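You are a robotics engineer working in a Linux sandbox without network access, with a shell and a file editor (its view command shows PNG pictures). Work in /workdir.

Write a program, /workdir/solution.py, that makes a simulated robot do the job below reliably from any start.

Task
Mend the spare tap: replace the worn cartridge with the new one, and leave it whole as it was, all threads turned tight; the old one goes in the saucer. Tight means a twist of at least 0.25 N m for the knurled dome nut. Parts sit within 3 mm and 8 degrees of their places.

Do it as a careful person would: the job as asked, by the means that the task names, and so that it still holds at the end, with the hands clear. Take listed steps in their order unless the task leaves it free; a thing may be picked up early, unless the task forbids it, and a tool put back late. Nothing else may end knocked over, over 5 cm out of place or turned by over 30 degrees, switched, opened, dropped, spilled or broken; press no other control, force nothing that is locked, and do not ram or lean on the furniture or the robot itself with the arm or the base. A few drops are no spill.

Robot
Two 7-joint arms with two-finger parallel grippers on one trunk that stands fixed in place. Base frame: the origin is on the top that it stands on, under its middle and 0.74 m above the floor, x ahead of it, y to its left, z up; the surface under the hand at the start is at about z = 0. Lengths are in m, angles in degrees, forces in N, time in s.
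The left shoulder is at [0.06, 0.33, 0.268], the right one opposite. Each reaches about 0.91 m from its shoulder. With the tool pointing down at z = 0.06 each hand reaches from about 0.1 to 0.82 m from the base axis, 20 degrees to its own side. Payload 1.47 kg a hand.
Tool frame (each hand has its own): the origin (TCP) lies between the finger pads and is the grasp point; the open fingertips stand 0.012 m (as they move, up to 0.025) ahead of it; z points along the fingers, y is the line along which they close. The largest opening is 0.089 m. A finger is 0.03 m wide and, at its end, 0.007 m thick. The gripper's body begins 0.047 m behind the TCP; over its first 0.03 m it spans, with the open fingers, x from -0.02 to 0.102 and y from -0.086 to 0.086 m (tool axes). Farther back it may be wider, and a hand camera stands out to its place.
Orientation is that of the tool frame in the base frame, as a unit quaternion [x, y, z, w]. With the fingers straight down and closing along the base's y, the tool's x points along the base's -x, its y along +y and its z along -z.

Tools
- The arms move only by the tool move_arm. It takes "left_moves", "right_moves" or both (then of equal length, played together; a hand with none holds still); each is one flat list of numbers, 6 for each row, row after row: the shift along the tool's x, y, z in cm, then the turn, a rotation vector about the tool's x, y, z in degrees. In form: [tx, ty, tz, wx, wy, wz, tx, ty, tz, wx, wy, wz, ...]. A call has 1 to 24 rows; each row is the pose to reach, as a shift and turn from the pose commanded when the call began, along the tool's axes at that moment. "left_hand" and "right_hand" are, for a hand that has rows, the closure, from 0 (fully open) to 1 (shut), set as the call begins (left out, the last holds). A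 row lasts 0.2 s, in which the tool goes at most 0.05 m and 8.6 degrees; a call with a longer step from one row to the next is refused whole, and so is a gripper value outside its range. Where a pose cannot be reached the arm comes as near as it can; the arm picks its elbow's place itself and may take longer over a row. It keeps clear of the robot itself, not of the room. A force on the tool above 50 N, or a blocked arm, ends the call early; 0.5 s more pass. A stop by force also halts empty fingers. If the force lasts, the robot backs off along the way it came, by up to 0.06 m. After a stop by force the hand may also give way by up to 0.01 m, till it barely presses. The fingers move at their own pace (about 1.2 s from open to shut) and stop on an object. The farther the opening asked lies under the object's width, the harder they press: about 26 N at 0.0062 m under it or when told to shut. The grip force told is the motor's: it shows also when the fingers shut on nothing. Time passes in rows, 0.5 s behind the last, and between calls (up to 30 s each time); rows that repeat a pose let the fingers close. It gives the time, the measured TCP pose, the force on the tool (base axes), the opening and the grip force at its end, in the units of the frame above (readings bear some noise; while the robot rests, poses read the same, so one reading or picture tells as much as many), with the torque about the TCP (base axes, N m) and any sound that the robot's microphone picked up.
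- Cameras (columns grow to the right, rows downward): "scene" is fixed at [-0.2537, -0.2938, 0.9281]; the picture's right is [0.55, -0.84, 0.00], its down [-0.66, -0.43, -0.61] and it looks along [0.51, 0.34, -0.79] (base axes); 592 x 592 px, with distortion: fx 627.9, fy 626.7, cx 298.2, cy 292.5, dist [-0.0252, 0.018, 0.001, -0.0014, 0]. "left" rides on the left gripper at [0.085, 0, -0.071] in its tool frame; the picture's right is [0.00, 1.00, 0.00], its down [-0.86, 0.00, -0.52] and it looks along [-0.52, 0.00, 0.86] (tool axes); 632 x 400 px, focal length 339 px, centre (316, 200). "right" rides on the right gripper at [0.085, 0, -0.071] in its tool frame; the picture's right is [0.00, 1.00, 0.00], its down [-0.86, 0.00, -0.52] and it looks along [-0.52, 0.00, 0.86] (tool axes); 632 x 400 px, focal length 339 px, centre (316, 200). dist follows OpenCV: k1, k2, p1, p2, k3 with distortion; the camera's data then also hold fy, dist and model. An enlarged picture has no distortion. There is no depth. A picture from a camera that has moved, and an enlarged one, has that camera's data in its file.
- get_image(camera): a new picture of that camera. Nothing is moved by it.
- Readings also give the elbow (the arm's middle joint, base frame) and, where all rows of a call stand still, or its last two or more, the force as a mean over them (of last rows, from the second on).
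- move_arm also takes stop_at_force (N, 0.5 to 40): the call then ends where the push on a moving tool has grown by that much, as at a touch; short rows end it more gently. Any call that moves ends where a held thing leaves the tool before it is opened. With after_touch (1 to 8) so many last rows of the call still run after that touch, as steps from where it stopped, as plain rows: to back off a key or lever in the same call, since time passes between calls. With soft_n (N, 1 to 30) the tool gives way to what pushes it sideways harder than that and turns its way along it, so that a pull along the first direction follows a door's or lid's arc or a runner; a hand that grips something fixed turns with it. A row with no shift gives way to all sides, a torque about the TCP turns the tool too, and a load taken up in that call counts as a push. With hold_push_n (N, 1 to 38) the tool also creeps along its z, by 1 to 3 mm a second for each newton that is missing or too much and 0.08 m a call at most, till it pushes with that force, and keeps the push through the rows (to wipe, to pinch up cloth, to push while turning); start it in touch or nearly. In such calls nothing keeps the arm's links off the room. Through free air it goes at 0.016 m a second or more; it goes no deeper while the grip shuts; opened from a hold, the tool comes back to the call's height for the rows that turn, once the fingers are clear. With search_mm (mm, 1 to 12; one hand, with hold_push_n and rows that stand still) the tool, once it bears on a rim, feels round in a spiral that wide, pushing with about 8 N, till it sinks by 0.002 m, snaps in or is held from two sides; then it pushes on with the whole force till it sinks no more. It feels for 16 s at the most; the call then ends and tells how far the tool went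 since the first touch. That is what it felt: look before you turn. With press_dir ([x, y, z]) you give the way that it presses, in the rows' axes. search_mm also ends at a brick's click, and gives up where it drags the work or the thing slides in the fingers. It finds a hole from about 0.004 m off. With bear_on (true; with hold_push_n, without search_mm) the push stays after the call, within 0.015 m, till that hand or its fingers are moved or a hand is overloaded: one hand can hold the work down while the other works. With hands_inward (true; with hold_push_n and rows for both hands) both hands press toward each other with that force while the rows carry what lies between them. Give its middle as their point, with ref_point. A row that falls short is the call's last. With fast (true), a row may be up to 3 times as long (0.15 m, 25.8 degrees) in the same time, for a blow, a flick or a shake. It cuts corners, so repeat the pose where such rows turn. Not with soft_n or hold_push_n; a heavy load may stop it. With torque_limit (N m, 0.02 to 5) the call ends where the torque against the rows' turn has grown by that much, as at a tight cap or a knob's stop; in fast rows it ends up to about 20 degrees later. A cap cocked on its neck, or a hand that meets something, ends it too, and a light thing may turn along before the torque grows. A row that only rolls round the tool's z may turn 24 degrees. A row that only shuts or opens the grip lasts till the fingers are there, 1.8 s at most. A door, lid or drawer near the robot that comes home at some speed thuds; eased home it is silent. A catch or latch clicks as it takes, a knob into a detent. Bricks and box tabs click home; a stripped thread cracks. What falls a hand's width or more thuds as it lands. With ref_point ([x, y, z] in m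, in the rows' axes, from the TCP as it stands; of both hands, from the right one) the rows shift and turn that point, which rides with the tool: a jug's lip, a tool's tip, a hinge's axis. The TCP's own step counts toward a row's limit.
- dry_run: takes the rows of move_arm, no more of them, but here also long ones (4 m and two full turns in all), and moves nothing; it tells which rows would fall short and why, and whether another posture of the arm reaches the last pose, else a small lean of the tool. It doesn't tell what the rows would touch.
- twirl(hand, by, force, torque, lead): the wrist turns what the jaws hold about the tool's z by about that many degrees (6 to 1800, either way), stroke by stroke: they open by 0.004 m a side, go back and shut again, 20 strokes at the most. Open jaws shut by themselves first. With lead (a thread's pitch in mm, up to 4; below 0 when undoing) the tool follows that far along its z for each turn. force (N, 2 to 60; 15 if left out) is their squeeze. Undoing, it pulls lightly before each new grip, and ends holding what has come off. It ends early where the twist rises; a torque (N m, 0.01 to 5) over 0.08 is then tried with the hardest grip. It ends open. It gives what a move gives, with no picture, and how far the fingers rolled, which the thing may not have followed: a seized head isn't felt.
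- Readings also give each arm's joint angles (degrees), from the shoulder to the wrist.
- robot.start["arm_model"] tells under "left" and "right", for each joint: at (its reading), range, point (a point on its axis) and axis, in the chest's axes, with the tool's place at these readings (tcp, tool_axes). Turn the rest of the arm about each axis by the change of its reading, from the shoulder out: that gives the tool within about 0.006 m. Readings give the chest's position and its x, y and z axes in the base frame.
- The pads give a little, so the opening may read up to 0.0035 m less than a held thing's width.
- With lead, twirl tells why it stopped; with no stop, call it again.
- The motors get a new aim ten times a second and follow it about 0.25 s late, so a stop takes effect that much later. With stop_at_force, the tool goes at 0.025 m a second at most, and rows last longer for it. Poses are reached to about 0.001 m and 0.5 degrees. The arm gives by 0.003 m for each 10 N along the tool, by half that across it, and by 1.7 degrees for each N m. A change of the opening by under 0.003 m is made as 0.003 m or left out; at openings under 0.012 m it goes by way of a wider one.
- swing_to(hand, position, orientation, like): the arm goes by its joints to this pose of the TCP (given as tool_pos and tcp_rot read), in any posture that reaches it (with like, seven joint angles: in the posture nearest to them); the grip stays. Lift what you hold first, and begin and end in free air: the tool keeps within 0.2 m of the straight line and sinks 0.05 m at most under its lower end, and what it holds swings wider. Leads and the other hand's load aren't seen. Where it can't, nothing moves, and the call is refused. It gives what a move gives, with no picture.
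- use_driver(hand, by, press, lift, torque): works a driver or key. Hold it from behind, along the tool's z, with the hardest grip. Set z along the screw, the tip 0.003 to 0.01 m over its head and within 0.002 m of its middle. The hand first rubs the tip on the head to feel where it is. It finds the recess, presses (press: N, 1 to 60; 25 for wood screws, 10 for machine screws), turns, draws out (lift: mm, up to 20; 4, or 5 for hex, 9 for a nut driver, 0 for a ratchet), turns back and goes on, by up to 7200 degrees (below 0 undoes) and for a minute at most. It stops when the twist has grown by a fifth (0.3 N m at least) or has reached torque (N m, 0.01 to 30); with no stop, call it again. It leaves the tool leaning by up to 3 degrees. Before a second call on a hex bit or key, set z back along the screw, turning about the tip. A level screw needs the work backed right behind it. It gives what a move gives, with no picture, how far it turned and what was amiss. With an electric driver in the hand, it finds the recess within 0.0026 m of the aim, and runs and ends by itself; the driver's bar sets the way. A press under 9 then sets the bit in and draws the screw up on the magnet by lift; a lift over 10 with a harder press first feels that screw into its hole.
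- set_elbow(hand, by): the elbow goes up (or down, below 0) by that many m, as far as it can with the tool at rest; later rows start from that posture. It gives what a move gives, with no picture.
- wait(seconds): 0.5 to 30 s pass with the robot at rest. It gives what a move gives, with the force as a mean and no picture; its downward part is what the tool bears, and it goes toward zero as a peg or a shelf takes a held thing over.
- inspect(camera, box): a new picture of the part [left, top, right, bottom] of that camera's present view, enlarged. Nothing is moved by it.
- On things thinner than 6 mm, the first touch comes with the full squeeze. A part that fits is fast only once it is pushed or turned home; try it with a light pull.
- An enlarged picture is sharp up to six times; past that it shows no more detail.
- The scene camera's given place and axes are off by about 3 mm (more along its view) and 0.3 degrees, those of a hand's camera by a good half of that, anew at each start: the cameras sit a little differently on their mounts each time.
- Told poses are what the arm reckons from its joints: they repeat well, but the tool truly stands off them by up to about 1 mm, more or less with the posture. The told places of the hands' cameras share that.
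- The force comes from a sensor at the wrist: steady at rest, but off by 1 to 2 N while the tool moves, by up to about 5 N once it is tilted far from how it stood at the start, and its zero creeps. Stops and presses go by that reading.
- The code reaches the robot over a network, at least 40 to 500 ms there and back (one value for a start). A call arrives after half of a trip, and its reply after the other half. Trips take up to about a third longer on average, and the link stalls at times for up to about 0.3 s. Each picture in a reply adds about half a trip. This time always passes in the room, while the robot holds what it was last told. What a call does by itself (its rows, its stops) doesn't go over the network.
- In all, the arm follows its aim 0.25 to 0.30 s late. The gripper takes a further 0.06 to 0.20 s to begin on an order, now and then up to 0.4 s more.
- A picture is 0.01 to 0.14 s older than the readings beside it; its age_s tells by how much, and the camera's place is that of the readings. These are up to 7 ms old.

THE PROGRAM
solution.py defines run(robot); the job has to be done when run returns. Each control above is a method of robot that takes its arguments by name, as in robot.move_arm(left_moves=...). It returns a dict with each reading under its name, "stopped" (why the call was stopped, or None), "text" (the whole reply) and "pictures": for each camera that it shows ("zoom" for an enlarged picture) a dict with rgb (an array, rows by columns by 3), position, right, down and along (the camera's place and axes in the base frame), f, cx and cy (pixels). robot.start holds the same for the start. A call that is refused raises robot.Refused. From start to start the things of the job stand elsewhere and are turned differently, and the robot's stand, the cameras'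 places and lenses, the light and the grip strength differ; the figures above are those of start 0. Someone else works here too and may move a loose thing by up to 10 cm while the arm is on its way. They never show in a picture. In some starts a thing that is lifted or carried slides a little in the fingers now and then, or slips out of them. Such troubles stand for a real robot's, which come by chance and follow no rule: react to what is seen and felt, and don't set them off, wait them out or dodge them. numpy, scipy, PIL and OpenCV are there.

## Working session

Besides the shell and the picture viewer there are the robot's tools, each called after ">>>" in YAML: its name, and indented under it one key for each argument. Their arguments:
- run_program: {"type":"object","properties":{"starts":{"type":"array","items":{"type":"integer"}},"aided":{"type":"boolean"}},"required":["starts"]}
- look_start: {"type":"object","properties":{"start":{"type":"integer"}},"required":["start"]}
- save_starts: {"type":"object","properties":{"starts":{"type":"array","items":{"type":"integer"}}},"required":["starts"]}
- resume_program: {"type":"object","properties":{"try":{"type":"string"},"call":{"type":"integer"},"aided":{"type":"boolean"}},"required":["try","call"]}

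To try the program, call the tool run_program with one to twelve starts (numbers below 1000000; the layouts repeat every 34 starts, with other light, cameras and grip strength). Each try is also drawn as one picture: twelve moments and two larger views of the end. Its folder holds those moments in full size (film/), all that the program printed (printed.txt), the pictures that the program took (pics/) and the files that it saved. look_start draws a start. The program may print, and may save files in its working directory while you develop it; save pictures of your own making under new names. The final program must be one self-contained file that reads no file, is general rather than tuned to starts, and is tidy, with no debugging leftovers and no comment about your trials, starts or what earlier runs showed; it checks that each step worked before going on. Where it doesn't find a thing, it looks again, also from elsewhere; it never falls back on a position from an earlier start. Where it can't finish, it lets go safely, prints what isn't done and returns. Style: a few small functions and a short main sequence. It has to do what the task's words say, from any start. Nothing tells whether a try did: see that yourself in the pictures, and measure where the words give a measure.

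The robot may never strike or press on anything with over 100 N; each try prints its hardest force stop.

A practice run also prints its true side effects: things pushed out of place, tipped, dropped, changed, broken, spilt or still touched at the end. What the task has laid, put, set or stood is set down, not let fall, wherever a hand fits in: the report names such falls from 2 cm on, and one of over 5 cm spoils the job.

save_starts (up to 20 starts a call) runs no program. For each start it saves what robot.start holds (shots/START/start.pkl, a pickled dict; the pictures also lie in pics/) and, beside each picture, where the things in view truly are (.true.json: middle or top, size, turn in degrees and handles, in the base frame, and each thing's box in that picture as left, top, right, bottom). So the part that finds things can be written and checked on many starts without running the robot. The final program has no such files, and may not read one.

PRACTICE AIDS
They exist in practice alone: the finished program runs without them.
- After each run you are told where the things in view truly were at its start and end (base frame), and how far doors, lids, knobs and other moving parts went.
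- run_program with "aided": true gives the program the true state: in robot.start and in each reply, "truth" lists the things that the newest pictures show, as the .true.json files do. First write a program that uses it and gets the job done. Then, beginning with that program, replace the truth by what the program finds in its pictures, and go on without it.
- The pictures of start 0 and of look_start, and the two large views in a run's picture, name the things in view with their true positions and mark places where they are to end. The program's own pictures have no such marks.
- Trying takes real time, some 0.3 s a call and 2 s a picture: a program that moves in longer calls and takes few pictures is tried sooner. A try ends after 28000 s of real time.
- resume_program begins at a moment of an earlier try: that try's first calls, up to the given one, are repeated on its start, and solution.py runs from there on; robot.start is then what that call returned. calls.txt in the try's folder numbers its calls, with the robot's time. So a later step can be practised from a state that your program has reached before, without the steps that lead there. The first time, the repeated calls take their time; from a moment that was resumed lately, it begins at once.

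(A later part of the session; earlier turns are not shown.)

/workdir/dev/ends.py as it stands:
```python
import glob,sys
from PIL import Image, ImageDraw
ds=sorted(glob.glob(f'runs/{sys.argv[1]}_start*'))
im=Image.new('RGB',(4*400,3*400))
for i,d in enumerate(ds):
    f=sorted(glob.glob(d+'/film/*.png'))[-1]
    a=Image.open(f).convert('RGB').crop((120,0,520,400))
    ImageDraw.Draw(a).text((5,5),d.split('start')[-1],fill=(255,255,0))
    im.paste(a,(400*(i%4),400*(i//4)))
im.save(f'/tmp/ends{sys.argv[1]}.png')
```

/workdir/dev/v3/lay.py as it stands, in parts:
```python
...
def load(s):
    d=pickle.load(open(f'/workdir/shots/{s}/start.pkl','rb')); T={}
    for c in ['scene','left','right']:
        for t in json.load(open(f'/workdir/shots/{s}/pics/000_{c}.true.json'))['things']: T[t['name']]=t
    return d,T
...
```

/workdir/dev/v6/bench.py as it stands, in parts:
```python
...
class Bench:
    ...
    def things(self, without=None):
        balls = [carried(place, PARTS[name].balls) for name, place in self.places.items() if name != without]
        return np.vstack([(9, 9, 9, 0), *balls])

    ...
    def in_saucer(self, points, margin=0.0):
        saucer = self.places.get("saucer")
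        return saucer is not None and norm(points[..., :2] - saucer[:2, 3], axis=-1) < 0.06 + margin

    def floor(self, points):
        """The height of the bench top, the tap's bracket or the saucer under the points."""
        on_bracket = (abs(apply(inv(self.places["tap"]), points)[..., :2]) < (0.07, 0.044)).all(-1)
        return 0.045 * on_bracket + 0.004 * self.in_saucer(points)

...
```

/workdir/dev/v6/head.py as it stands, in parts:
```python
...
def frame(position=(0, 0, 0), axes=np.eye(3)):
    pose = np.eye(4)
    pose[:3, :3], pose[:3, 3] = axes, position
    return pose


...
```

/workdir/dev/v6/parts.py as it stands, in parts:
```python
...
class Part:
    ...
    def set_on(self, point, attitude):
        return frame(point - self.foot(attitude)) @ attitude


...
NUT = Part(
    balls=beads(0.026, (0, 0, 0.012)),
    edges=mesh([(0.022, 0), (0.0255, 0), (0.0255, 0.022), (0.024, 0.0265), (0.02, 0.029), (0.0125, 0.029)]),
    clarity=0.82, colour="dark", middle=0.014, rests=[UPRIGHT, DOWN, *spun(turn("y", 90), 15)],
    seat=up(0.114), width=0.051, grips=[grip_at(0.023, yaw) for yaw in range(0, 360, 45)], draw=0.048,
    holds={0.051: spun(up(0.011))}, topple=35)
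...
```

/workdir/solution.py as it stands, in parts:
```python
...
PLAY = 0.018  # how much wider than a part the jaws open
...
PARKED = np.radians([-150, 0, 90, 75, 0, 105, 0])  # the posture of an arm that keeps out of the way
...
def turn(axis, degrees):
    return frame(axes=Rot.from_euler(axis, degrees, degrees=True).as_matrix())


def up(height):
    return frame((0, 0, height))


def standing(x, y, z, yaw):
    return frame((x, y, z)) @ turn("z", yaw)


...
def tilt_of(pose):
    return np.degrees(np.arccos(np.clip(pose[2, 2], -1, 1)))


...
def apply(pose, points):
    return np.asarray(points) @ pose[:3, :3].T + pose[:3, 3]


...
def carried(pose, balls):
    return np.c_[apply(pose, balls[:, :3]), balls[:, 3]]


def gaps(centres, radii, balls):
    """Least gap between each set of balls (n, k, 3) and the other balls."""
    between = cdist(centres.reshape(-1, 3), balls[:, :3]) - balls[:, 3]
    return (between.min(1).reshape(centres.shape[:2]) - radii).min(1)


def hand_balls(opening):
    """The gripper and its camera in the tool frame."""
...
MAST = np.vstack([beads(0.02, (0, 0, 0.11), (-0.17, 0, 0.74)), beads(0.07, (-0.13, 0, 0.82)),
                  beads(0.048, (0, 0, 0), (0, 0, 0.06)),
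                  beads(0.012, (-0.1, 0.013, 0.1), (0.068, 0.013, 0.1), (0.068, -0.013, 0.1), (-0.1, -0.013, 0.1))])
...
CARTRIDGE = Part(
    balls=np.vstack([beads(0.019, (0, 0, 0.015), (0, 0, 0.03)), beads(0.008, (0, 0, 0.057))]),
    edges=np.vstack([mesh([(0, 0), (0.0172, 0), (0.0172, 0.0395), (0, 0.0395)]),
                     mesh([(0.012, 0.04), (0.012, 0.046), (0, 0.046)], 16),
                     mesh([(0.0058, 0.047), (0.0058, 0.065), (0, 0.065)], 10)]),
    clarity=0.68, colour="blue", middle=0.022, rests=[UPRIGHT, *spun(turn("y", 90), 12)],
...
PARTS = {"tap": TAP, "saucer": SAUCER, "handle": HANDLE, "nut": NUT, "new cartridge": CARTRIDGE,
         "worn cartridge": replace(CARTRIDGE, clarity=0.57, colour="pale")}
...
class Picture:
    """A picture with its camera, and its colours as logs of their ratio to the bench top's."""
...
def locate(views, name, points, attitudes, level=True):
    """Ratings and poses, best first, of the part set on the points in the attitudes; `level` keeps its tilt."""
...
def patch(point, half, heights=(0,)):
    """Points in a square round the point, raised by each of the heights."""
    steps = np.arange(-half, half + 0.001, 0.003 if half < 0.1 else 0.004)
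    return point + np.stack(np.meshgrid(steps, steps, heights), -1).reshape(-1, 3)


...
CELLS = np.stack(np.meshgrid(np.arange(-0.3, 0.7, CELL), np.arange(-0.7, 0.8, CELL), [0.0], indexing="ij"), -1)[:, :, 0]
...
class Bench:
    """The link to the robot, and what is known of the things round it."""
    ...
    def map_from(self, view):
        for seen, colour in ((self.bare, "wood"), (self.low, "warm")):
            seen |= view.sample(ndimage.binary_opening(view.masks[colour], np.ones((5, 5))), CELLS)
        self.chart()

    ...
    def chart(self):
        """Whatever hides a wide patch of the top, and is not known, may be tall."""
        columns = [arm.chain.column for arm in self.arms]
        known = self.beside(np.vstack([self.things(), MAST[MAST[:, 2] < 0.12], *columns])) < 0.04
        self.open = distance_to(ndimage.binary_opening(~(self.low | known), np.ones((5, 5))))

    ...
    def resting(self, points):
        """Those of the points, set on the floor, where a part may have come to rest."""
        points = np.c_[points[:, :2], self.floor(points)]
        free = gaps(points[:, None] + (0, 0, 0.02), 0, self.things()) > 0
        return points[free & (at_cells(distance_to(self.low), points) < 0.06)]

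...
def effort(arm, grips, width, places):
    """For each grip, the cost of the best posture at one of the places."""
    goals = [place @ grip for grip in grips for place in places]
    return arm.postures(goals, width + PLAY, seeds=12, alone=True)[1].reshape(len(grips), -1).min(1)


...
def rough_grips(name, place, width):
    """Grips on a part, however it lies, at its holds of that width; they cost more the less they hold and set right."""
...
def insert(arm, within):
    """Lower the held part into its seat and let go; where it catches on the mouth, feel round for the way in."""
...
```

View /tmp/ends037.png

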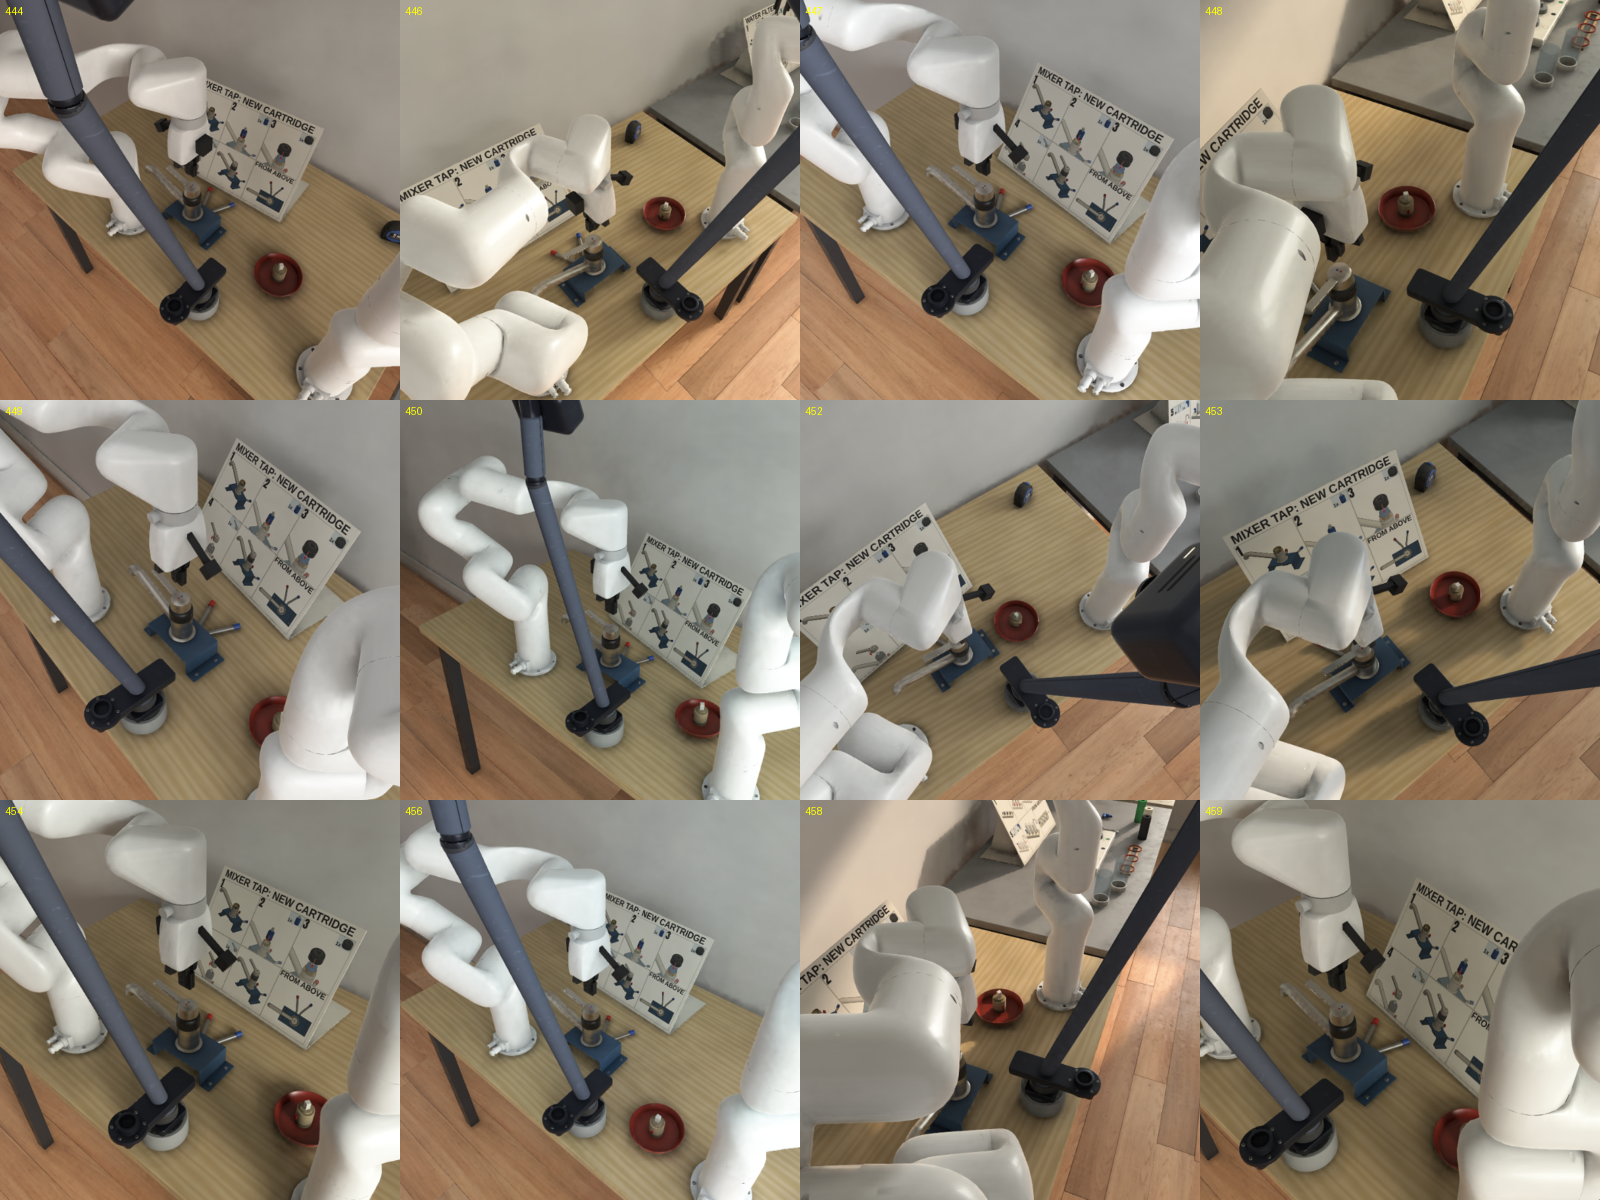

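>>> run_program:
  starts: [461,462,463,464,466,467,468,469,470,471,472,474]
  aided: false

```text
start 461: the program ran to its end; ended at 454 s after 292 calls; force stops 0; side effects: none; picture: runs/038_start461/film.png
truly, at the start (base frame, m): new cartridge middle [0.029, -0.141, 0.033], turned 135.0 degrees; knurled dome nut middle [0.17, 0.18, 0.128], turned -90.0 degrees; tap handle middle [0.17, 0.215, 0.165], turned -90.0 degrees; scrap tray top [0.185, 0.016, 0.004], turned 13.0 degrees; leaflet middle [0.418, 0.152, 0.133], turned -101.0 degrees
truly, at the end (base frame, m): knurled dome nut middle [0.17, 0.18, 0.128], turned -158.0 degrees; tap handle middle [0.17, 0.215, 0.165], turned -90.0 degrees; worn cartridge middle [0.184, 0.015, 0.037], turned -103.0 degrees; scrap tray top [0.185, 0.016, 0.004], turned 13.0 degrees; saucer middle [0.185, 0.016, 0.012], turned 13.0 degrees; leaflet middle [0.418, 0.152, 0.133], turned -101.0 degrees
Trying to fit the new cartridge: the new cartridge is not where it should be.
Trying to screw the nut on tight: the nut is not where it should be.
The tap is mended.

start 462: the program ran to its end; ended at 397 s after 238 calls; force stops 0; side effects: none; picture: runs/038_start462/film.png
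truly, at the start (base frame, m): new cartridge middle [0.236, 0.121, 0.033], turned -94.0 degrees; knurled dome nut middle [0.17, 0.18, 0.128], turned -90.0 degrees; tap handle middle [0.17, 0.215, 0.165], turned -90.0 degrees; leaflet middle [0.428, 0.278, 0.133], turned -94.0 degrees
truly, at the end (base frame, m): new cartridge middle [0.169, 0.18, 0.129], turned -88.0 degrees; knurled dome nut middle [0.17, 0.18, 0.128], turned 36.0 degrees; tap handle middle [0.169, 0.215, 0.165], turned -88.0 degrees; worn cartridge middle [0.189, -0.109, 0.037], turned -127.0 degrees; scrap tray top [0.19, -0.11, 0.004], turned -90.0 degrees; leaflet middle [0.428, 0.278, 0.133], turned -94.0 degrees; saucer middle [0.19, -0.11, 0.012], turned -90.0 degrees
The tap is mended.

start 463: the program ran to its end; ended at 520 s after 342 calls; force stops 0; side effects: none; picture: runs/038_start463/film.png
truly, at the start (base frame, m): new cartridge middle [0.225, -0.056, 0.033], turned -149.0 degrees; knurled dome nut middle [0.17, 0.08, 0.128], turned -90.0 degrees; tap handle middle [0.17, 0.115, 0.165], turned -90.0 degrees; scrap tray top [0.19, -0.21, 0.004], turned -90.0 degrees; leaflet middle [0.451, 0.062, 0.133], turned -87.0 degrees
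truly, at the end (base frame, m): knurled dome nut middle [0.17, 0.08, 0.128], turned 62.0 degrees; tap handle middle [0.17, 0.115, 0.165], turned -90.0 degrees; worn cartridge middle [0.188, -0.211, 0.037], turned -54.0 degrees; scrap tray top [0.19, -0.21, 0.004], turned -90.0 degrees; leaflet middle [0.451, 0.062, 0.133], turned -87.0 degrees; saucer middle [0.19, -0.21, 0.012], turned -90.0 degrees
Trying to take off the nut: the nut is not where it should be.
Trying to fit the new cartridge: the new cartridge is not where it should be.
The tap is mended.

start 464: the program ran to its end; ended at 372 s after 249 calls; force stops 0; side effects: none; picture: runs/038_start464/film.png
truly, at the start (base frame, m): new cartridge middle [0.267, -0.04, 0.033], turned -173.0 degrees; knurled dome nut middle [0.17, 0.08, 0.128], turned -90.0 degrees; tap handle middle [0.17, 0.115, 0.165], turned -90.0 degrees; leaflet middle [0.469, 0.062, 0.133], turned -100.0 degrees; saucer middle [0.19, -0.21, 0.012], turned -90.0 degrees
truly, at the end (base frame, m): knurled dome nut middle [0.17, 0.08, 0.128], turned -25.0 degrees; tap handle middle [0.17, 0.115, 0.165], turned -90.0 degrees; worn cartridge middle [0.188, -0.209, 0.037], turned -41.0 degrees; scrap tray top [0.19, -0.21, 0.004], turned -90.0 degrees; leaflet middle [0.469, 0.062, 0.133], turned -100.0 degrees; saucer middle [0.19, -0.21, 0.012], turned -90.0 degrees
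The tap is mended.

start 466: the program ran to its end; ended at 377 s after 243 calls; force stops 0; side effects: none; picture: runs/038_start466/film.png
truly, at the start (base frame, m): new cartridge middle [0.042, -0.085, 0.033], turned -112.0 degrees; knurled dome nut middle [0.17, 0.08, 0.128], turned -90.0 degrees; tap handle middle [0.17, 0.115, 0.165], turned -90.0 degrees; scrap tray top [0.167, -0.129, 0.004], turned 83.0 degrees; leaflet middle [0.472, -0.022, 0.133], turned -86.0 degrees
truly, at the end (base frame, m): knurled dome nut middle [0.17, 0.08, 0.128], turned -112.0 degrees; tap handle middle [0.17, 0.115, 0.165], turned -91.0 degrees; worn cartridge middle [0.165, -0.128, 0.037], turned -94.0 degrees; scrap tray top [0.167, -0.129, 0.004], turned 83.0 degrees; saucer middle [0.167, -0.129, 0.012], turned 83.0 degrees; leaflet middle [0.472, -0.022, 0.133], turned -86.0 degrees
The tap is mended.

start 467: the program ran to its end; ended at 440 s after 258 calls; force stops 0; side effects: none; picture: runs/038_start467/film.png
truly, at the start (base frame, m): new cartridge middle [0.089, -0.197, 0.033], turned 145.0 degrees; knurled dome nut middle [0.17, 0.08, 0.128], turned -90.0 degrees; tap handle middle [0.17, 0.115, 0.165], turned -90.0 degrees; leaflet middle [0.424, 0.12, 0.133], turned -98.0 degrees; saucer middle [0.206, -0.072, 0.012], turned 178.0 degrees; tape measure middle [0.52, -0.39, 0.033], turned -70.0 degrees
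truly, at the end (base frame, m): knurled dome nut middle [0.17, 0.08, 0.128], turned -23.0 degrees; tap handle middle [0.169, 0.115, 0.165], turned -89.0 degrees; worn cartridge middle [0.206, -0.072, 0.037], turned -146.0 degrees; scrap tray top [0.206, -0.072, 0.004], turned 178.0 degrees; saucer middle [0.206, -0.072, 0.012], turned 178.0 degrees; leaflet middle [0.424, 0.12, 0.133], turned -98.0 degrees
The tap is mended.

start 468: the program ran to its end; ended at 384 s after 245 calls; force stops 0; side effects: none; picture: runs/038_start468/film.png
truly, at the start (base frame, m): new cartridge middle [0.076, 0.147, 0.033], turned 22.0 degrees; knurled dome nut middle [0.17, 0.18, 0.128], turned -90.0 degrees; tap handle middle [0.17, 0.215, 0.165], turned -90.0 degrees; scrap tray top [0.19, -0.11, 0.004], turned -90.0 degrees; leaflet middle [0.422, 0.215, 0.133], turned -83.0 degrees
truly, at the end (base frame, m): new cartridge middle [0.168, 0.18, 0.129], turned -90.0 degrees; knurled dome nut middle [0.17, 0.18, 0.128], turned 47.0 degrees; tap handle middle [0.17, 0.215, 0.165], turned -90.0 degrees; worn cartridge middle [0.187, -0.107, 0.037], turned -119.0 degrees; scrap tray top [0.19, -0.11, 0.004], turned -90.0 degrees; leaflet middle [0.422, 0.215, 0.133], turned -83.0 degrees; saucer middle [0.19, -0.11, 0.012], turned -90.0 degrees
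The tap is mended.

start 469: the program ran to its end; ended at 365 s after 240 calls; force stops 0; side effects: none; picture: runs/038_start469/film.png
truly, at the start (base frame, m): knurled dome nut middle [0.17, 0.18, 0.128], turned -90.0 degrees; tap handle middle [0.17, 0.215, 0.165], turned -90.0 degrees; scrap tray top [0.171, 0.004, 0.004], turned -176.0 degrees; leaflet middle [0.447, 0.255, 0.133], turned -74.0 degrees
truly, at the end (base frame, m): knurled dome nut middle [0.17, 0.18, 0.128], turned 77.0 degrees; tap handle middle [0.171, 0.215, 0.165], turned -91.0 degrees; worn cartridge middle [0.17, 0.007, 0.037], turned -131.0 degrees; scrap tray top [0.171, 0.004, 0.004], turned -176.0 degrees; saucer middle [0.171, 0.004, 0.012], turned -176.0 degrees; leaflet middle [0.447, 0.255, 0.133], turned -74.0 degrees
The tap is mended.

start 470: the program ran to its end; ended at 366 s after 240 calls; force stops 0; side effects: none; picture: runs/038_start470/film.png
truly, at the start (base frame, m): new cartridge middle [0.232, -0.066, 0.033], turned -21.0 degrees; knurled dome nut middle [0.17, 0.08, 0.128], turned -90.0 degrees; tap handle middle [0.17, 0.115, 0.165], turned -90.0 degrees; scrap tray top [0.106, -0.184, 0.004], turned 172.0 degrees; leaflet middle [0.46, -0.015, 0.133], turned -101.0 degrees
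truly, at the end (base frame, m): knurled dome nut middle [0.17, 0.08, 0.128], turned 24.0 degrees; tap handle middle [0.17, 0.115, 0.165], turned -90.0 degrees; worn cartridge middle [0.104, -0.183, 0.037], turned -137.0 degrees; scrap tray top [0.106, -0.184, 0.004], turned 172.0 degrees; leaflet middle [0.46, -0.015, 0.133], turned -101.0 degrees; saucer middle [0.106, -0.184, 0.012], turned 172.0 degrees
The tap is mended.

start 471: the program ran to its end; ended at 402 s after 241 calls; force stops 0; side effects: none; picture: runs/038_start471/film.png
truly, at the start (base frame, m): new cartridge middle [0.134, -0.094, 0.033], turned 166.0 degrees; knurled dome nut middle [0.17, 0.08, 0.128], turned -90.0 degrees; tap handle middle [0.17, 0.115, 0.165], turned -90.0 degrees; leaflet middle [0.437, 0.181, 0.133], turned -86.0 degrees
truly, at the end (base frame, m): knurled dome nut middle [0.17, 0.08, 0.128], turned -111.0 degrees; tap handle middle [0.169, 0.115, 0.165], turned -89.0 degrees; worn cartridge middle [0.187, -0.21, 0.037], turned -136.0 degrees; scrap tray top [0.19, -0.21, 0.004], turned -90.0 degrees; leaflet middle [0.437, 0.181, 0.133], turned -86.0 degrees; saucer middle [0.19, -0.21, 0.012], turned -90.0 degrees
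The tap is mended.

start 472: the program ran to its end; ended at 252 s after 161 calls; force stops 0; side effects: tap cartridge worn was dropped, not set down; picture: runs/038_start472/film.png
truly, at the start (base frame, m): new cartridge middle [0.183, -0.056, 0.033], turned 136.0 degrees; knurled dome nut middle [0.17, 0.08, 0.128], turned -90.0 degrees; tap handle middle [0.17, 0.115, 0.165], turned -90.0 degrees; scrap tray top [0.091, -0.189, 0.004], turned -102.0 degrees; leaflet middle [0.42, -0.028, 0.133], turned -99.0 degrees
truly, at the end (base frame, m): new cartridge middle [0.183, -0.056, 0.033], turned 136.0 degrees; knurled dome nut middle [0.41, 0.45, 0.015], turned 50.0 degrees; tap handle middle [0.361, 0.328, 0.021], turned -31.0 degrees; worn cartridge middle [0.04, -0.056, 0.017], turned 150.0 degrees; scrap tray top [0.091, -0.189, 0.004], turned -102.0 degrees; saucer middle [0.091, -0.189, 0.012], turned -102.0 degrees; leaflet middle [0.42, -0.028, 0.133], turned -99.0 degrees
Trying to put the worn cartridge in the saucer: the worn cartridge is not where it should be.
Trying to put the worn cartridge in the saucer: the left hand has no grip on the worn cartridge.
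Trying to put the worn cartridge in the saucer: the left hand has no grip on the worn cartridge.
Trying to put the worn cartridge in the saucer: the left hand has no grip on the worn cartridge.
Trying to put the worn cartridge in the saucer: the left hand has no grip on the worn cartridge.
Trying to put the worn cartridge in the saucer: the left hand has no grip on the worn cartridge.
Trying to put the worn cartridge in the saucer: the left hand has no grip on the worn cartridge.
Trying to put the worn cartridge in the saucer: the left hand has no grip on the worn cartridge.
Trying to put the worn cartridge in the saucer: the left hand has no grip on the worn cartridge.
Trying to put the worn cartridge in the saucer: the left hand has no grip on the worn cartridge.
Trying to put the worn cartridge in the saucer: the left hand has no grip on the worn cartridge.
Trying to put the worn cartridge in the saucer: the left hand has no grip on the worn cartridge.
Not done: put the worn cartridge in the saucer, fit the new cartridge, screw the nut on tight, press the handle on.

start 474: the program ran to its end; ended at 533 s after 290 calls; force stops 0; side effects: none; picture: runs/038_start474/film.png
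truly, at the start (base frame, m): new cartridge middle [0.103, -0.228, 0.033], turned -48.0 degrees; knurled dome nut middle [0.17, 0.08, 0.128], turned -90.0 degrees; tap handle middle [0.17, 0.115, 0.165], turned -90.0 degrees; scrap tray top [0.202, -0.086, 0.004], turned 44.0 degrees; leaflet middle [0.456, 0.027, 0.133], turned -77.0 degrees
truly, at the end (base frame, m): knurled dome nut middle [0.17, 0.08, 0.128], turned -61.0 degrees; tap handle middle [0.17, 0.115, 0.165], turned -89.0 degrees; worn cartridge middle [0.199, -0.087, 0.037], turned -56.0 degrees; scrap tray top [0.202, -0.086, 0.004], turned 44.0 degrees; saucer middle [0.202, -0.086, 0.012], turned 44.0 degrees; leaflet middle [0.456, 0.027, 0.133], turned -77.0 degrees
Trying to fit the new cartridge: the new cartridge is not where it should be.
The tap is mended.
```

View /workdir/runs/038_start472/film.png

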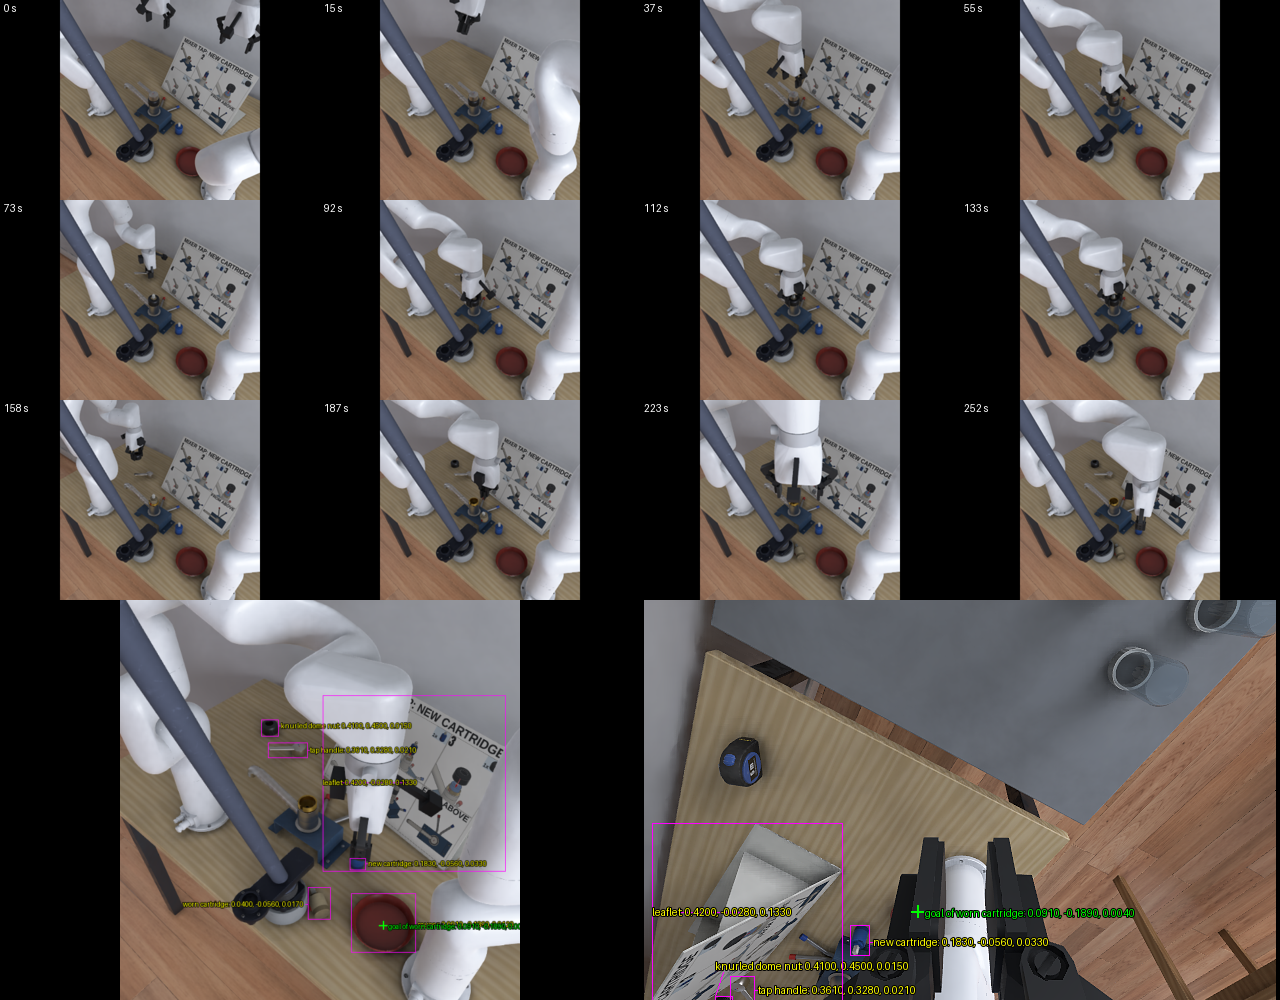

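```bash
cd /workdir; tail -32 runs/038_start472/calls.txt | tr '\n' ';'; echo; ls runs/038_start472/pics | tr '\n' ' '; python3 dev/ends.py 038; cat dev/t_right.py dev/fake.py dev/data.py
```

```text
130 211.8 s inspect;131 213.8 s swing_to;132 214.1 s dry_run;133 214.4 s get_image;134 214.8 s inspect;135 216.5 s move_arm;136 219.2 s swing_to;137 219.5 s dry_run;138 219.8 s get_image;139 223.2 s swing_to;140 223.5 s dry_run;141 223.8 s get_image;142 226.3 s swing_to;143 228.1 s swing_to;144 228.4 s dry_run;145 228.6 s get_image;146 229.0 s get_image;147 233.4 s move_arm;148 236.9 s swing_to;149 237.2 s dry_run;150 237.4 s get_image;151 237.9 s inspect;152 242.1 s swing_to;153 242.3 s dry_run;154 242.6 s get_image;155 242.9 s inspect;156 245.6 s swing_to;157 245.9 s dry_run;158 246.2 s get_image;159 246.7 s inspect;160 249.1 s move_arm;161 252.3 s move_arm;
000_left.json 000_left.png 000_right.json 000_right.png 000_scene.json 000_scene.png 008_left.json 008_left.png 009_right.json 009_right.png 010_scene.json 010_scene.png 011_zoom.json 011_zoom.png 020_left.json 020_left.png 021_zoom.json 021_zoom.png 024_left.json 024_left.png 025_zoom.json 025_zoom.png 027_left.json 027_left.png 028_zoom.json 028_zoom.png 033_left.json 033_left.png 034_zoom.json 034_zoom.png 138_left.json 138_left.png 139_zoom.json 139_zoom.png 143_left.json 143_left.png 144_zoom.json 144_zoom.png 147_left.json 147_left.png 148_zoom.json 148_zoom.png 152_left.json 152_left.png 153_zoom.json 153_zoom.png 157_left.json 157_left.png 158_zoom.json 158_zoom.png 161_left.json 161_left.png 162_zoom.json 162_zoom.png 166_left.json 166_left.png 170_left.json 170_left.png 174_left.json 174_left.png 175_scene.json 175_scene.png 179_left.json 179_left.png 180_zoom.json 180_zoom.png 184_left.json 184_left.png 185_zoom.json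 185_zoom.png 188_left.json 188_left.png 189_zoom.json 189_zoom.png from rest import *
b=restore(sys.argv[1],int(sys.argv[2])); arm=b.main; b.tries=1
spots=list(islice(b.free_spots(b.arms),12)); print([s[:2].round(2).tolist() for s,m in spots])
for name,att in (('new cartridge',turn('y',90)),('nut',turn('y',90)),('nut',DOWN),('handle',HANDLE.rests[36]),('handle',HANDLE.rests[72]),('handle',HANDLE.rests[108]),('handle',HANDLE.rests[108]@turn('x',22)),('nut',UPRIGHT),('handle',UPRIGHT),('new cartridge',UPRIGHT)):
    keep=dict(b.places); t=time.time()
    b.places[name]=place=PARTS[name].set_on(spots[0][0],turn('z',RANDOM.uniform(0,360))@att)
    lean=lambda p:(round(np.degrees(np.arctan2(p[2,0],-p[2,2]))),round(np.degrees(np.arcsin(p[2,1]))))
    info={w:(len(g),round(float(min(c,default=0)))) for w in PARTS[name].holds for g,c in [rough_grips(name,place,w)]}; t=time.time()
    cost,width,grips=best_grips(arm,name,True); g=grips[0]
    ways=ways_down(name,g,width); del b.places[name]
    print(name,'tilt %.0f'%tilt_of(place),info,'width',width,'pick lean',lean(place@g),'tip',(apply(g,(0,0,.022))*1000).round(),'cost %.1f'%cost,'%.1fs'%(time.time()-t))
    for c,a in ways[:2]:
        t=time.time(); cs=[effort(arm,[g],width,[frame(s)@turn('z',y)@a for y in range(0,360,30)])[0] for s,m in spots]
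        print('    tilt %.0f'%tilt_of(a),lean(a@g),'hand %.1f'%(1000*lowest(a@g,hand_balls(width))),np.round(cs),'%.1fs'%(time.time()-t))
    b.places=keep
import sys, time, numpy as np
sys.path.insert(0,'/workdir/dev'); sys.path.insert(0,'/workdir')
from lay import load
import solution as S
from scipy.spatial.transform import Rotation as Rot
class Fake:
    class Refused(Exception): pass
    def __init__(s,n):
        s.start,T=load(n); s.start['truth']=list(T.values()); s.st=dict(s.start); s.t=0; s.swings=0
        s.ch={h:S.Chain(s.start['arm_model'][h],np.array(s.start['chest position'])) for h in ('left','right')}
    def put(s,h,q):
        P=s.ch[h].poses(q[None])[0]
        s.st[h+'_joint angles']=np.degrees(q); s.st[h+'_tool_pos']=P[:3,3]; s.st[h+'_tcp_rot']=Rot.from_matrix(P[:3,:3]).as_quat()
    def rep(s,**k): return {**s.st,'text':'ok','stopped':None,'pictures':{},'time_s':s.t,**k}
    def swing_to(s,hand,position,orientation,like):
        s.t+=1+abs(np.array(like)-s.st[hand+'_joint angles']).max()/45; s.swings+=1
        s.put(hand,np.radians(like)); return s.rep()
    def dry_run(s,**k): return s.rep()
    def move_arm(s,**k):
        for h in ('left','right'):
            if h+'_moves' in k:
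                q=np.radians([s.st[h+'_joint angles']]); P=s.ch[h].poses(q)[0]
                for r in np.reshape(k[h+'_moves'],(-1,6)):
                    if not r[:5].any(): 
                        q0=np.radians([s.st[h+'_joint angles']]); q=q0+np.radians(r[5])*np.eye(7)[6]*np.sign(s.ch[h].axis[6]@s.ch[h].tool[:3,2])
                    else: q,ok=s.ch[h].solve(P@S.frame(r[:3]/100,Rot.from_rotvec(r[3:],degrees=True).as_matrix()),q,8)
                    s.t+=0.2
                s.put(h,q[0]); s.t+=0.6
            if h+'_hand' in k: s.st[h+'_opening']=0.089*(1-k[h+'_hand'])
        return s.rep()
    def get_image(s,camera): return s.rep(pictures={camera:s.start['pictures'][camera]})
    def inspect(s,camera,box): return s.rep(pictures={'zoom':s.start['pictures'][camera]})
if __name__=='__main__':
    import os; os.makedirs('/tmp/fake',exist_ok=True); os.chdir('/tmp/fake')
    for n in map(int,sys.argv[1:]):
        f=Fake(n); print('--',n,end=' '); S.run(f); print('   swings',f.swings,[t for t in S.TEXT if t.startswith(('left','right'))])
import sys, pickle, glob, os, json, numpy as np, cv2
sys.path.insert(0,'/workdir')
import solution as S
np.set_printoptions(precision=3, suppress=True, linewidth=200)
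def entries(run):
    """log entries with pictures attached"""
    L=pickle.load(open(run+'/log.pkl','rb')); files=sorted(f for f in glob.glob(run+'/pics/*.png') if not os.path.basename(f).startswith('000'))
    k=0
    for e in L['log']:
        for c,p in e.get('pics',{}).items():
            if k<len(files): p['file']=files[k]
            k+=1
    return L['log']
def data(e):
    c,p=next(iter(e['pics'].items())); return dict(p,rgb=cv2.imread(p['file'])[:,:,::-1])
def shots(pattern,tag=None):
    for run in sorted(glob.glob('/workdir/runs/'+pattern)):
        if os.path.exists(run+'/log.pkl'):
            for e in entries(run):
                if e.get('pics') and (tag is None or e['tag']==tag): yield os.path.basename(run),e
```

```bash
cd /workdir && cat runs/038_start472/pics/180_zoom.json | head -c 700; echo; python3 - <<'E'
from PIL import Image
im=Image.new('RGB',(1500,500))
for i,n in enumerate((180,185,189)):
    im.paste(Image.open(f'runs/038_start472/pics/{n}_zoom.png').convert('RGB').resize((500,500)),(500*i,0))
im.save('/tmp/z472.png')
E
ls runs/033_start460; cat runs/038_start472/pics/010_scene.json | head -c 900
```

```text
{"position": [0.1836, 0.0034, 0.2868], "right": [0.4212, -0.9069, 0.0006], "down": [-0.777, -0.3605, 0.5162], "along": [-0.468, -0.2179, -0.8564], "f": 691.5, "cx": 307.8, "cy": 202.0, "age_s": 0.02}
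calls.txt
film
film.png
printed.txt
solution.py
state.pkl
{"position": [-0.3084, -0.36, 0.8156], "right": [0.6444, -0.7647, 0.0], "down": [-0.5506, -0.464, -0.6939], "along": [0.5306, 0.4471, -0.7201], "f": 628.1, "cx": 298.2, "cy": 292.5, "fy": 626.9, "dist": [-0.0252, 0.018, 0.001, -0.0014, 0], "model": "radial", "age_s": 0.082}
```

View /tmp/z472.png

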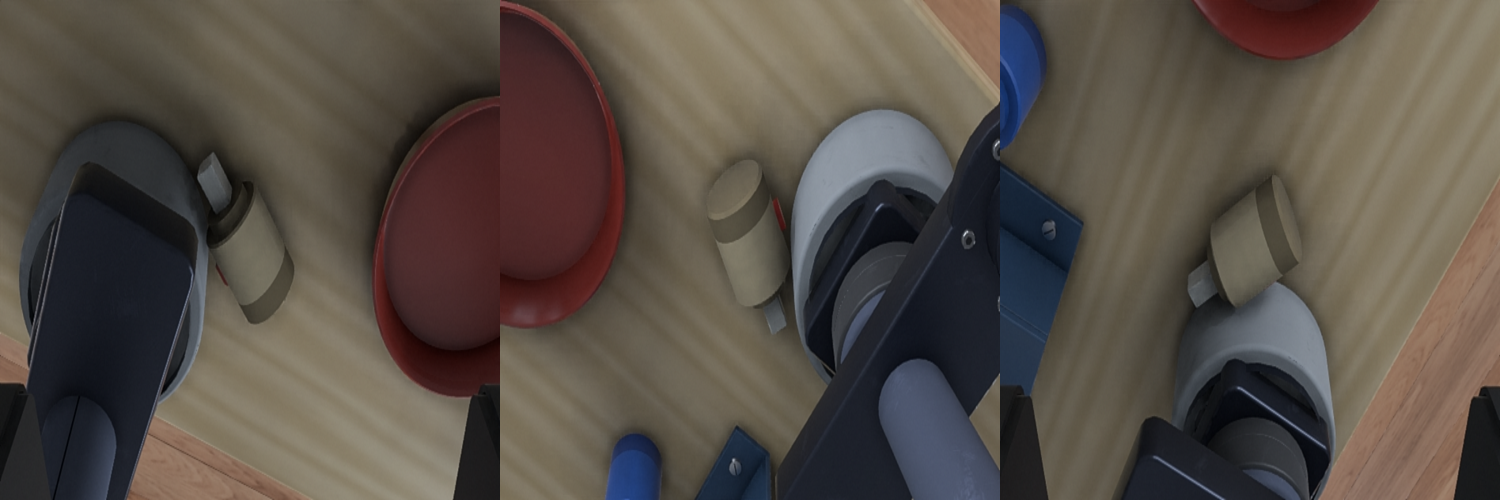

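View /tmp/ends038.png

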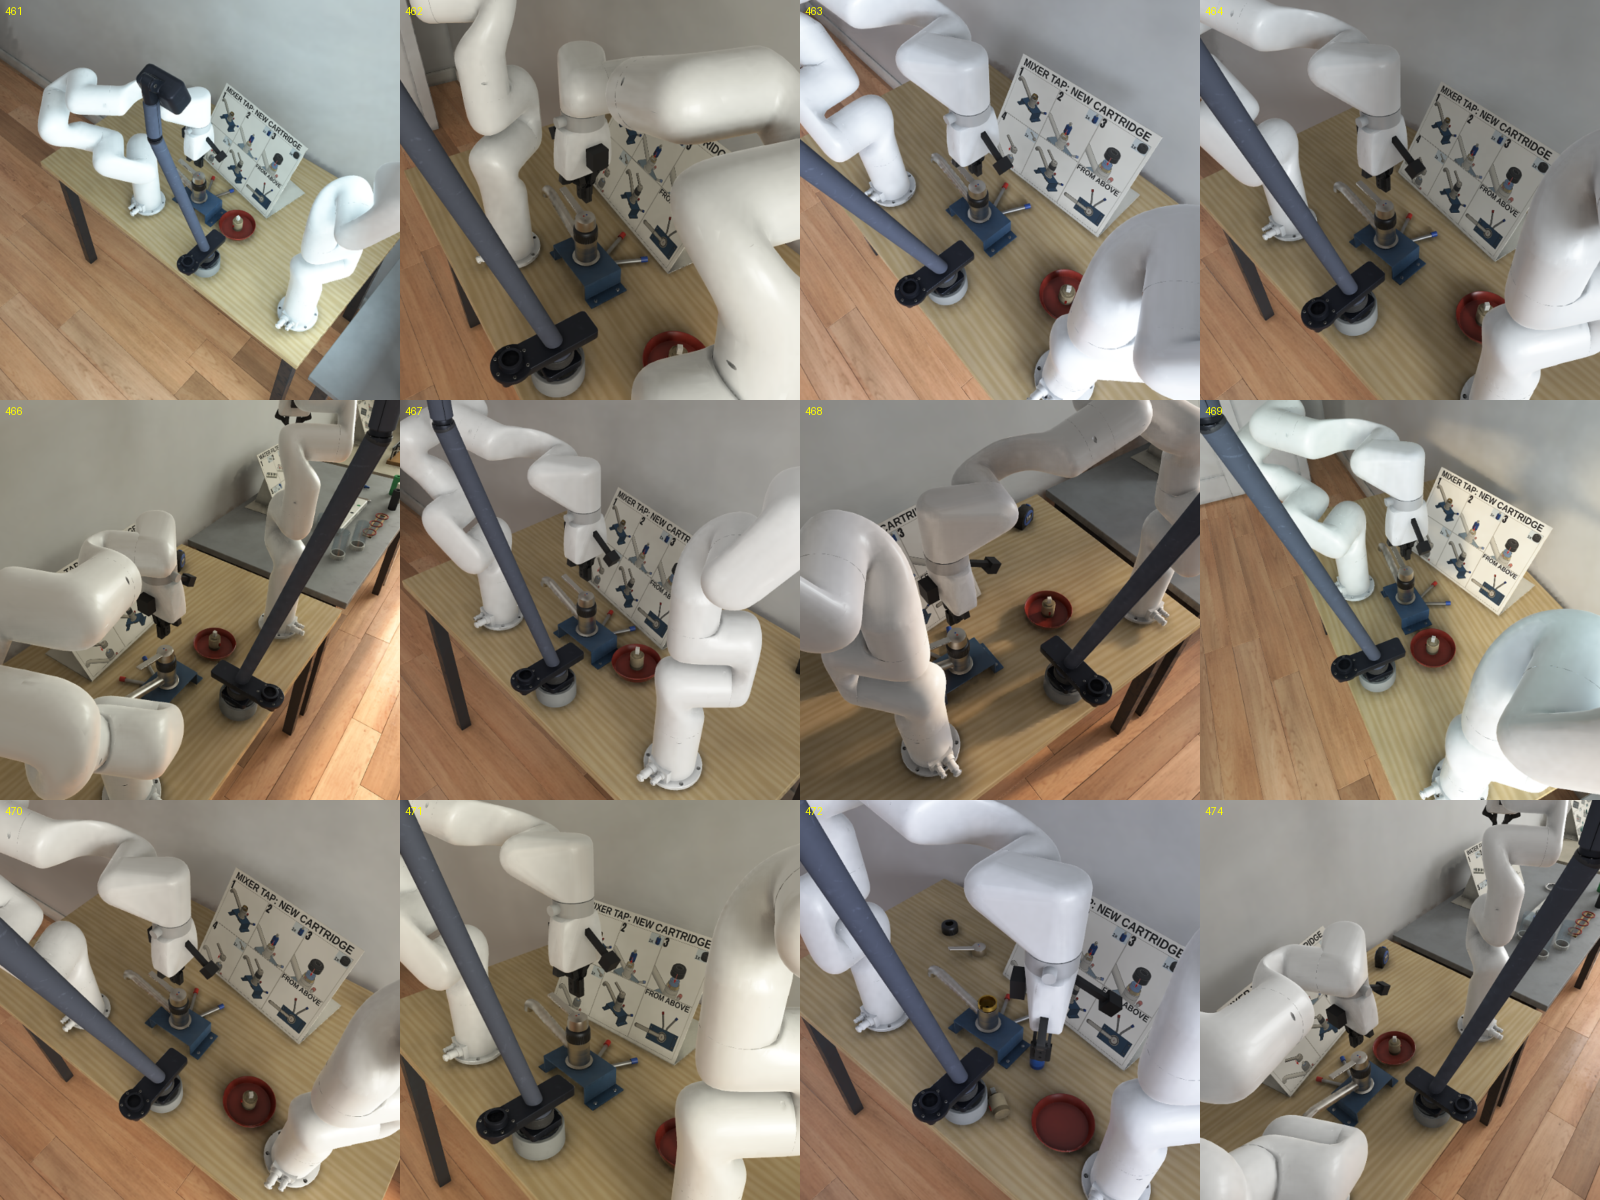

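```bash
cd /workdir && cat > dev/t_ends.py <<'E'
import sys, json, pickle, time
sys.path.insert(0,'/workdir')
from solution import *
np.set_printoptions(precision=3, suppress=True, linewidth=200)
R='/workdir/runs/038_start472/pics/'
def pic(n,bare=None,wood=None):
    d=json.load(open(R+n+'.json')); d['rgb']=cv2.imread(R+n+'.png')[:,:,::-1]
    return Picture(d,np.eye(4),bare,wood)
class Rb: start=pickle.load(open('/workdir/runs/033_start460/state.pkl','rb'))
b=Bench(Rb)
ahead=(abs(CELLS[...,0]-0.17)<0.12)&(abs(CELLS[...,1])<0.3)
for n in ('008_left','009_right','010_scene'): b.map_from(pic(n,CELLS[b.bare|ahead]))
b.places.update({'tap':standing(.17,.08,0,90),'saucer':standing(.091,-.189,0,0),'new cartridge':standing(.183,-.056,0,46)}); b.chart()
b.places.update({'nut':standing(.41,.45,0,0),'handle':standing(.39,.31,0,149)})
for a in b.arms: b.state[a.side+'_joint angles']=np.degrees(PARKED)
if __name__=='__main__':
    wood=pic('179_left',CELLS[b.bare|ahead]).wood
    views=[pic(n+'_zoom',wood=wood) for n in ('180','185','189')]
    s,pose=locate(views,'worn cartridge',b.resting(patch(np.array([.04,-.056,0]),.04)),CARTRIDGE.rests,level=False)[0]
    pose=pose@turn("z", np.degrees(np.arctan2(pose[2, 1], pose[2, 0])))
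    print(s,pose,apply(pose,(0,0,.0325)))
    pickle.dump(pose,open('/tmp/pose472.pkl','wb'))
    name='worn cartridge'; b.places[name]=pose; b.wanted=name; b.tries=6
    PARTS[name].holds[0.065]=[up(0.0325)@turn('x',r) for r in (90,-90)]
    for w in PARTS[name].holds:
        g,c=rough_grips(name,pose,w)
        print('width',w,len(g),np.round(c))
        if g:
            print('  lean',[round(180-tilt_of(pose@x)) for x in g])
            print('  mast gap',np.array([gaps(carried(pose@x,hand_balls(w+PLAY))[None,:,:3],hand_balls(w+PLAY)[:,3],MAST)[0] for x in g])*1000)
            for a in b.arms: print('  ',a.side,np.round(effort(a,g,w,[pose])))
E
python3 dev/t_ends.py
```

```text
0.7816924378136949 [[ 0.004  0.86   0.511  0.026]
 [ 0.007 -0.511  0.86  -0.087]
 [ 1.     0.    -0.008  0.016]
 [ 0.     0.     0.     1.   ]] [ 0.043 -0.059  0.016]
width 0.0355 14 [14. 21. 31. 46. 50. 55. 62. 50. 46. 45. 46. 49.  9.  5.]
  lean [30, 15, 0, 15, 30, 45, 60, 30, 15, 0, 15, 30, 45, 60]
  mast gap [-46.202 -37.853 -25.652 -15.185  -9.686 -12.007 -11.295  -9.686 -12.606 -25.652 -37.853 -46.202 -47.696 -39.666]
   right [inf inf inf inf inf inf inf inf inf inf inf inf inf inf]
   left [inf inf inf inf inf inf inf inf inf inf inf inf inf inf]
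width 0.0105 11 [25. 27. 36. 52. 59. 59. 52. 51. 52. 61. 14.]
  lean [30, 15, 0, 15, 30, 30, 15, 0, 15, 30, 60]
  mast gap [-35.733 -35.369 -33.245 -29.808 -25.639 -25.639 -29.808 -33.245 -35.369 -35.733 -11.817]
   right [inf inf inf inf inf inf inf inf inf inf inf]
   left [inf inf inf inf inf inf inf inf inf inf inf]
width 0.065 14 [45. 45. 45. 45. 45. 45. 45. 45. 45. 45. 45. 45. 45. 45.]
  lean [30, 15, 0, 15, 30, 45, 60, 30, 15, 0, 15, 30, 45, 60]
  mast gap [-43.916 -30.182 -30.793 -12.487   6.189  10.037  10.185   9.346  -6.42  -17.768 -30.182 -43.916 -60.329 -67.107]
   right [inf inf inf inf 21. 22. 34. 20. inf inf inf inf inf inf]
   left [inf inf inf inf 17. 21. 32. 18. inf inf inf inf inf inf]
```

```bash
cd /workdir && nproc && cat > dev/t_ends2.py <<'E'
from t_ends import *
from multiprocessing import Pool
CARTRIDGE.holds[0.065]=[up(0.0325)@turn('x',r) for r in (90,-90)]
NUT.holds[0.029]=[frame((0.012,0,0.0145))@turn('x',r) for r in (90,-90)]
solid=np.vstack([b.things(),MAST]+[a.chain.column for a in b.arms])
def one(job):
    name,seed=job; r=np.random.default_rng(seed); part=PARTS[name]
    if name=='nut': b.places.pop('nut',None)
    solid=np.vstack([b.things(name),MAST]+[a.chain.column for a in b.arms])
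    while True:
        p=np.r_[r.uniform(-0.03,0.33),r.uniform(-0.4,0.4),0]
        pose=part.set_on(p,turn('z',r.uniform(0,360))@turn('y',-90))
        balls=carried(pose,part.balls); g=gaps(balls[None,:,:3],balls[:,3],solid)[0]
        if b.in_saucer(p,0.0) or b.floor(p)>0: continue
        if (0.06<g if seed>=100 else -0.002<g<0.006): break
    b.places[name]=pose; b.wanted=name; b.tries=6 if seed<100 else 1; out={}
    for w in part.holds:
        gr,c=rough_grips(name,pose,w)
        out[w]=round(float(min((c+effort(a,gr,w,[pose])).min() for a in b.arms)),0) if gr else np.inf
    del b.places[name]
    return name,seed,p[:2].round(2),out
if __name__=='__main__':
    with Pool(8) as P:
        res=P.map(one,[(n,s) for n in ('worn cartridge','nut') for s in [*range(40),*range(100,108)]],1)
    for n in ('worn cartridge','nut'):
        rs=[r for r in res if r[0]==n and r[1]<100]
        old=sum(min(list(r[3].values())[:-1])<np.inf for r in rs); new=sum(min(r[3].values())<np.inf for r in rs)
        print(n,'against something: old',old,'new',new,'of',len(rs), 'none at', [r[2].tolist() for r in rs if min(r[3].values())==np.inf])
        print('  open:',[list(r[3].values()) for r in res if r[0]==n and r[1]>=100])
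E
cd dev && OMP_NUM_THREADS=1 OPENBLAS_NUM_THREADS=1 timeout 400 python3 t_ends2.py
```

```text
2
worn cartridge against something: old 29 new 31 of 40 none at [[0.13, 0.32], [-0.01, -0.3], [0.03, 0.4], [-0.01, 0.35], [-0.0, 0.38], [0.13, 0.28], [0.06, -0.02], [0.03, -0.4], [0.0, 0.38]]
  open: [[inf, inf, inf], [inf, 39.0, inf], [26.0, 35.0, 49.0], [22.0, 31.0, 56.0], [21.0, 29.0, 48.0], [53.0, 66.0, 58.0], [26.0, 34.0, 47.0], [30.0, 31.0, 47.0]]
nut against something: old 24 new 33 of 40 none at [[0.19, 0.18], [0.06, -0.04], [-0.0, 0.38], [0.03, -0.4], [0.0, 0.38], [0.13, 0.33], [0.01, 0.28]]
  open: [[inf, inf], [inf, inf], [27.0, 29.0], [47.0, 27.0], [19.0, 30.0], [42.0, 31.0], [23.0, 28.0], [27.0, 29.0]]
```

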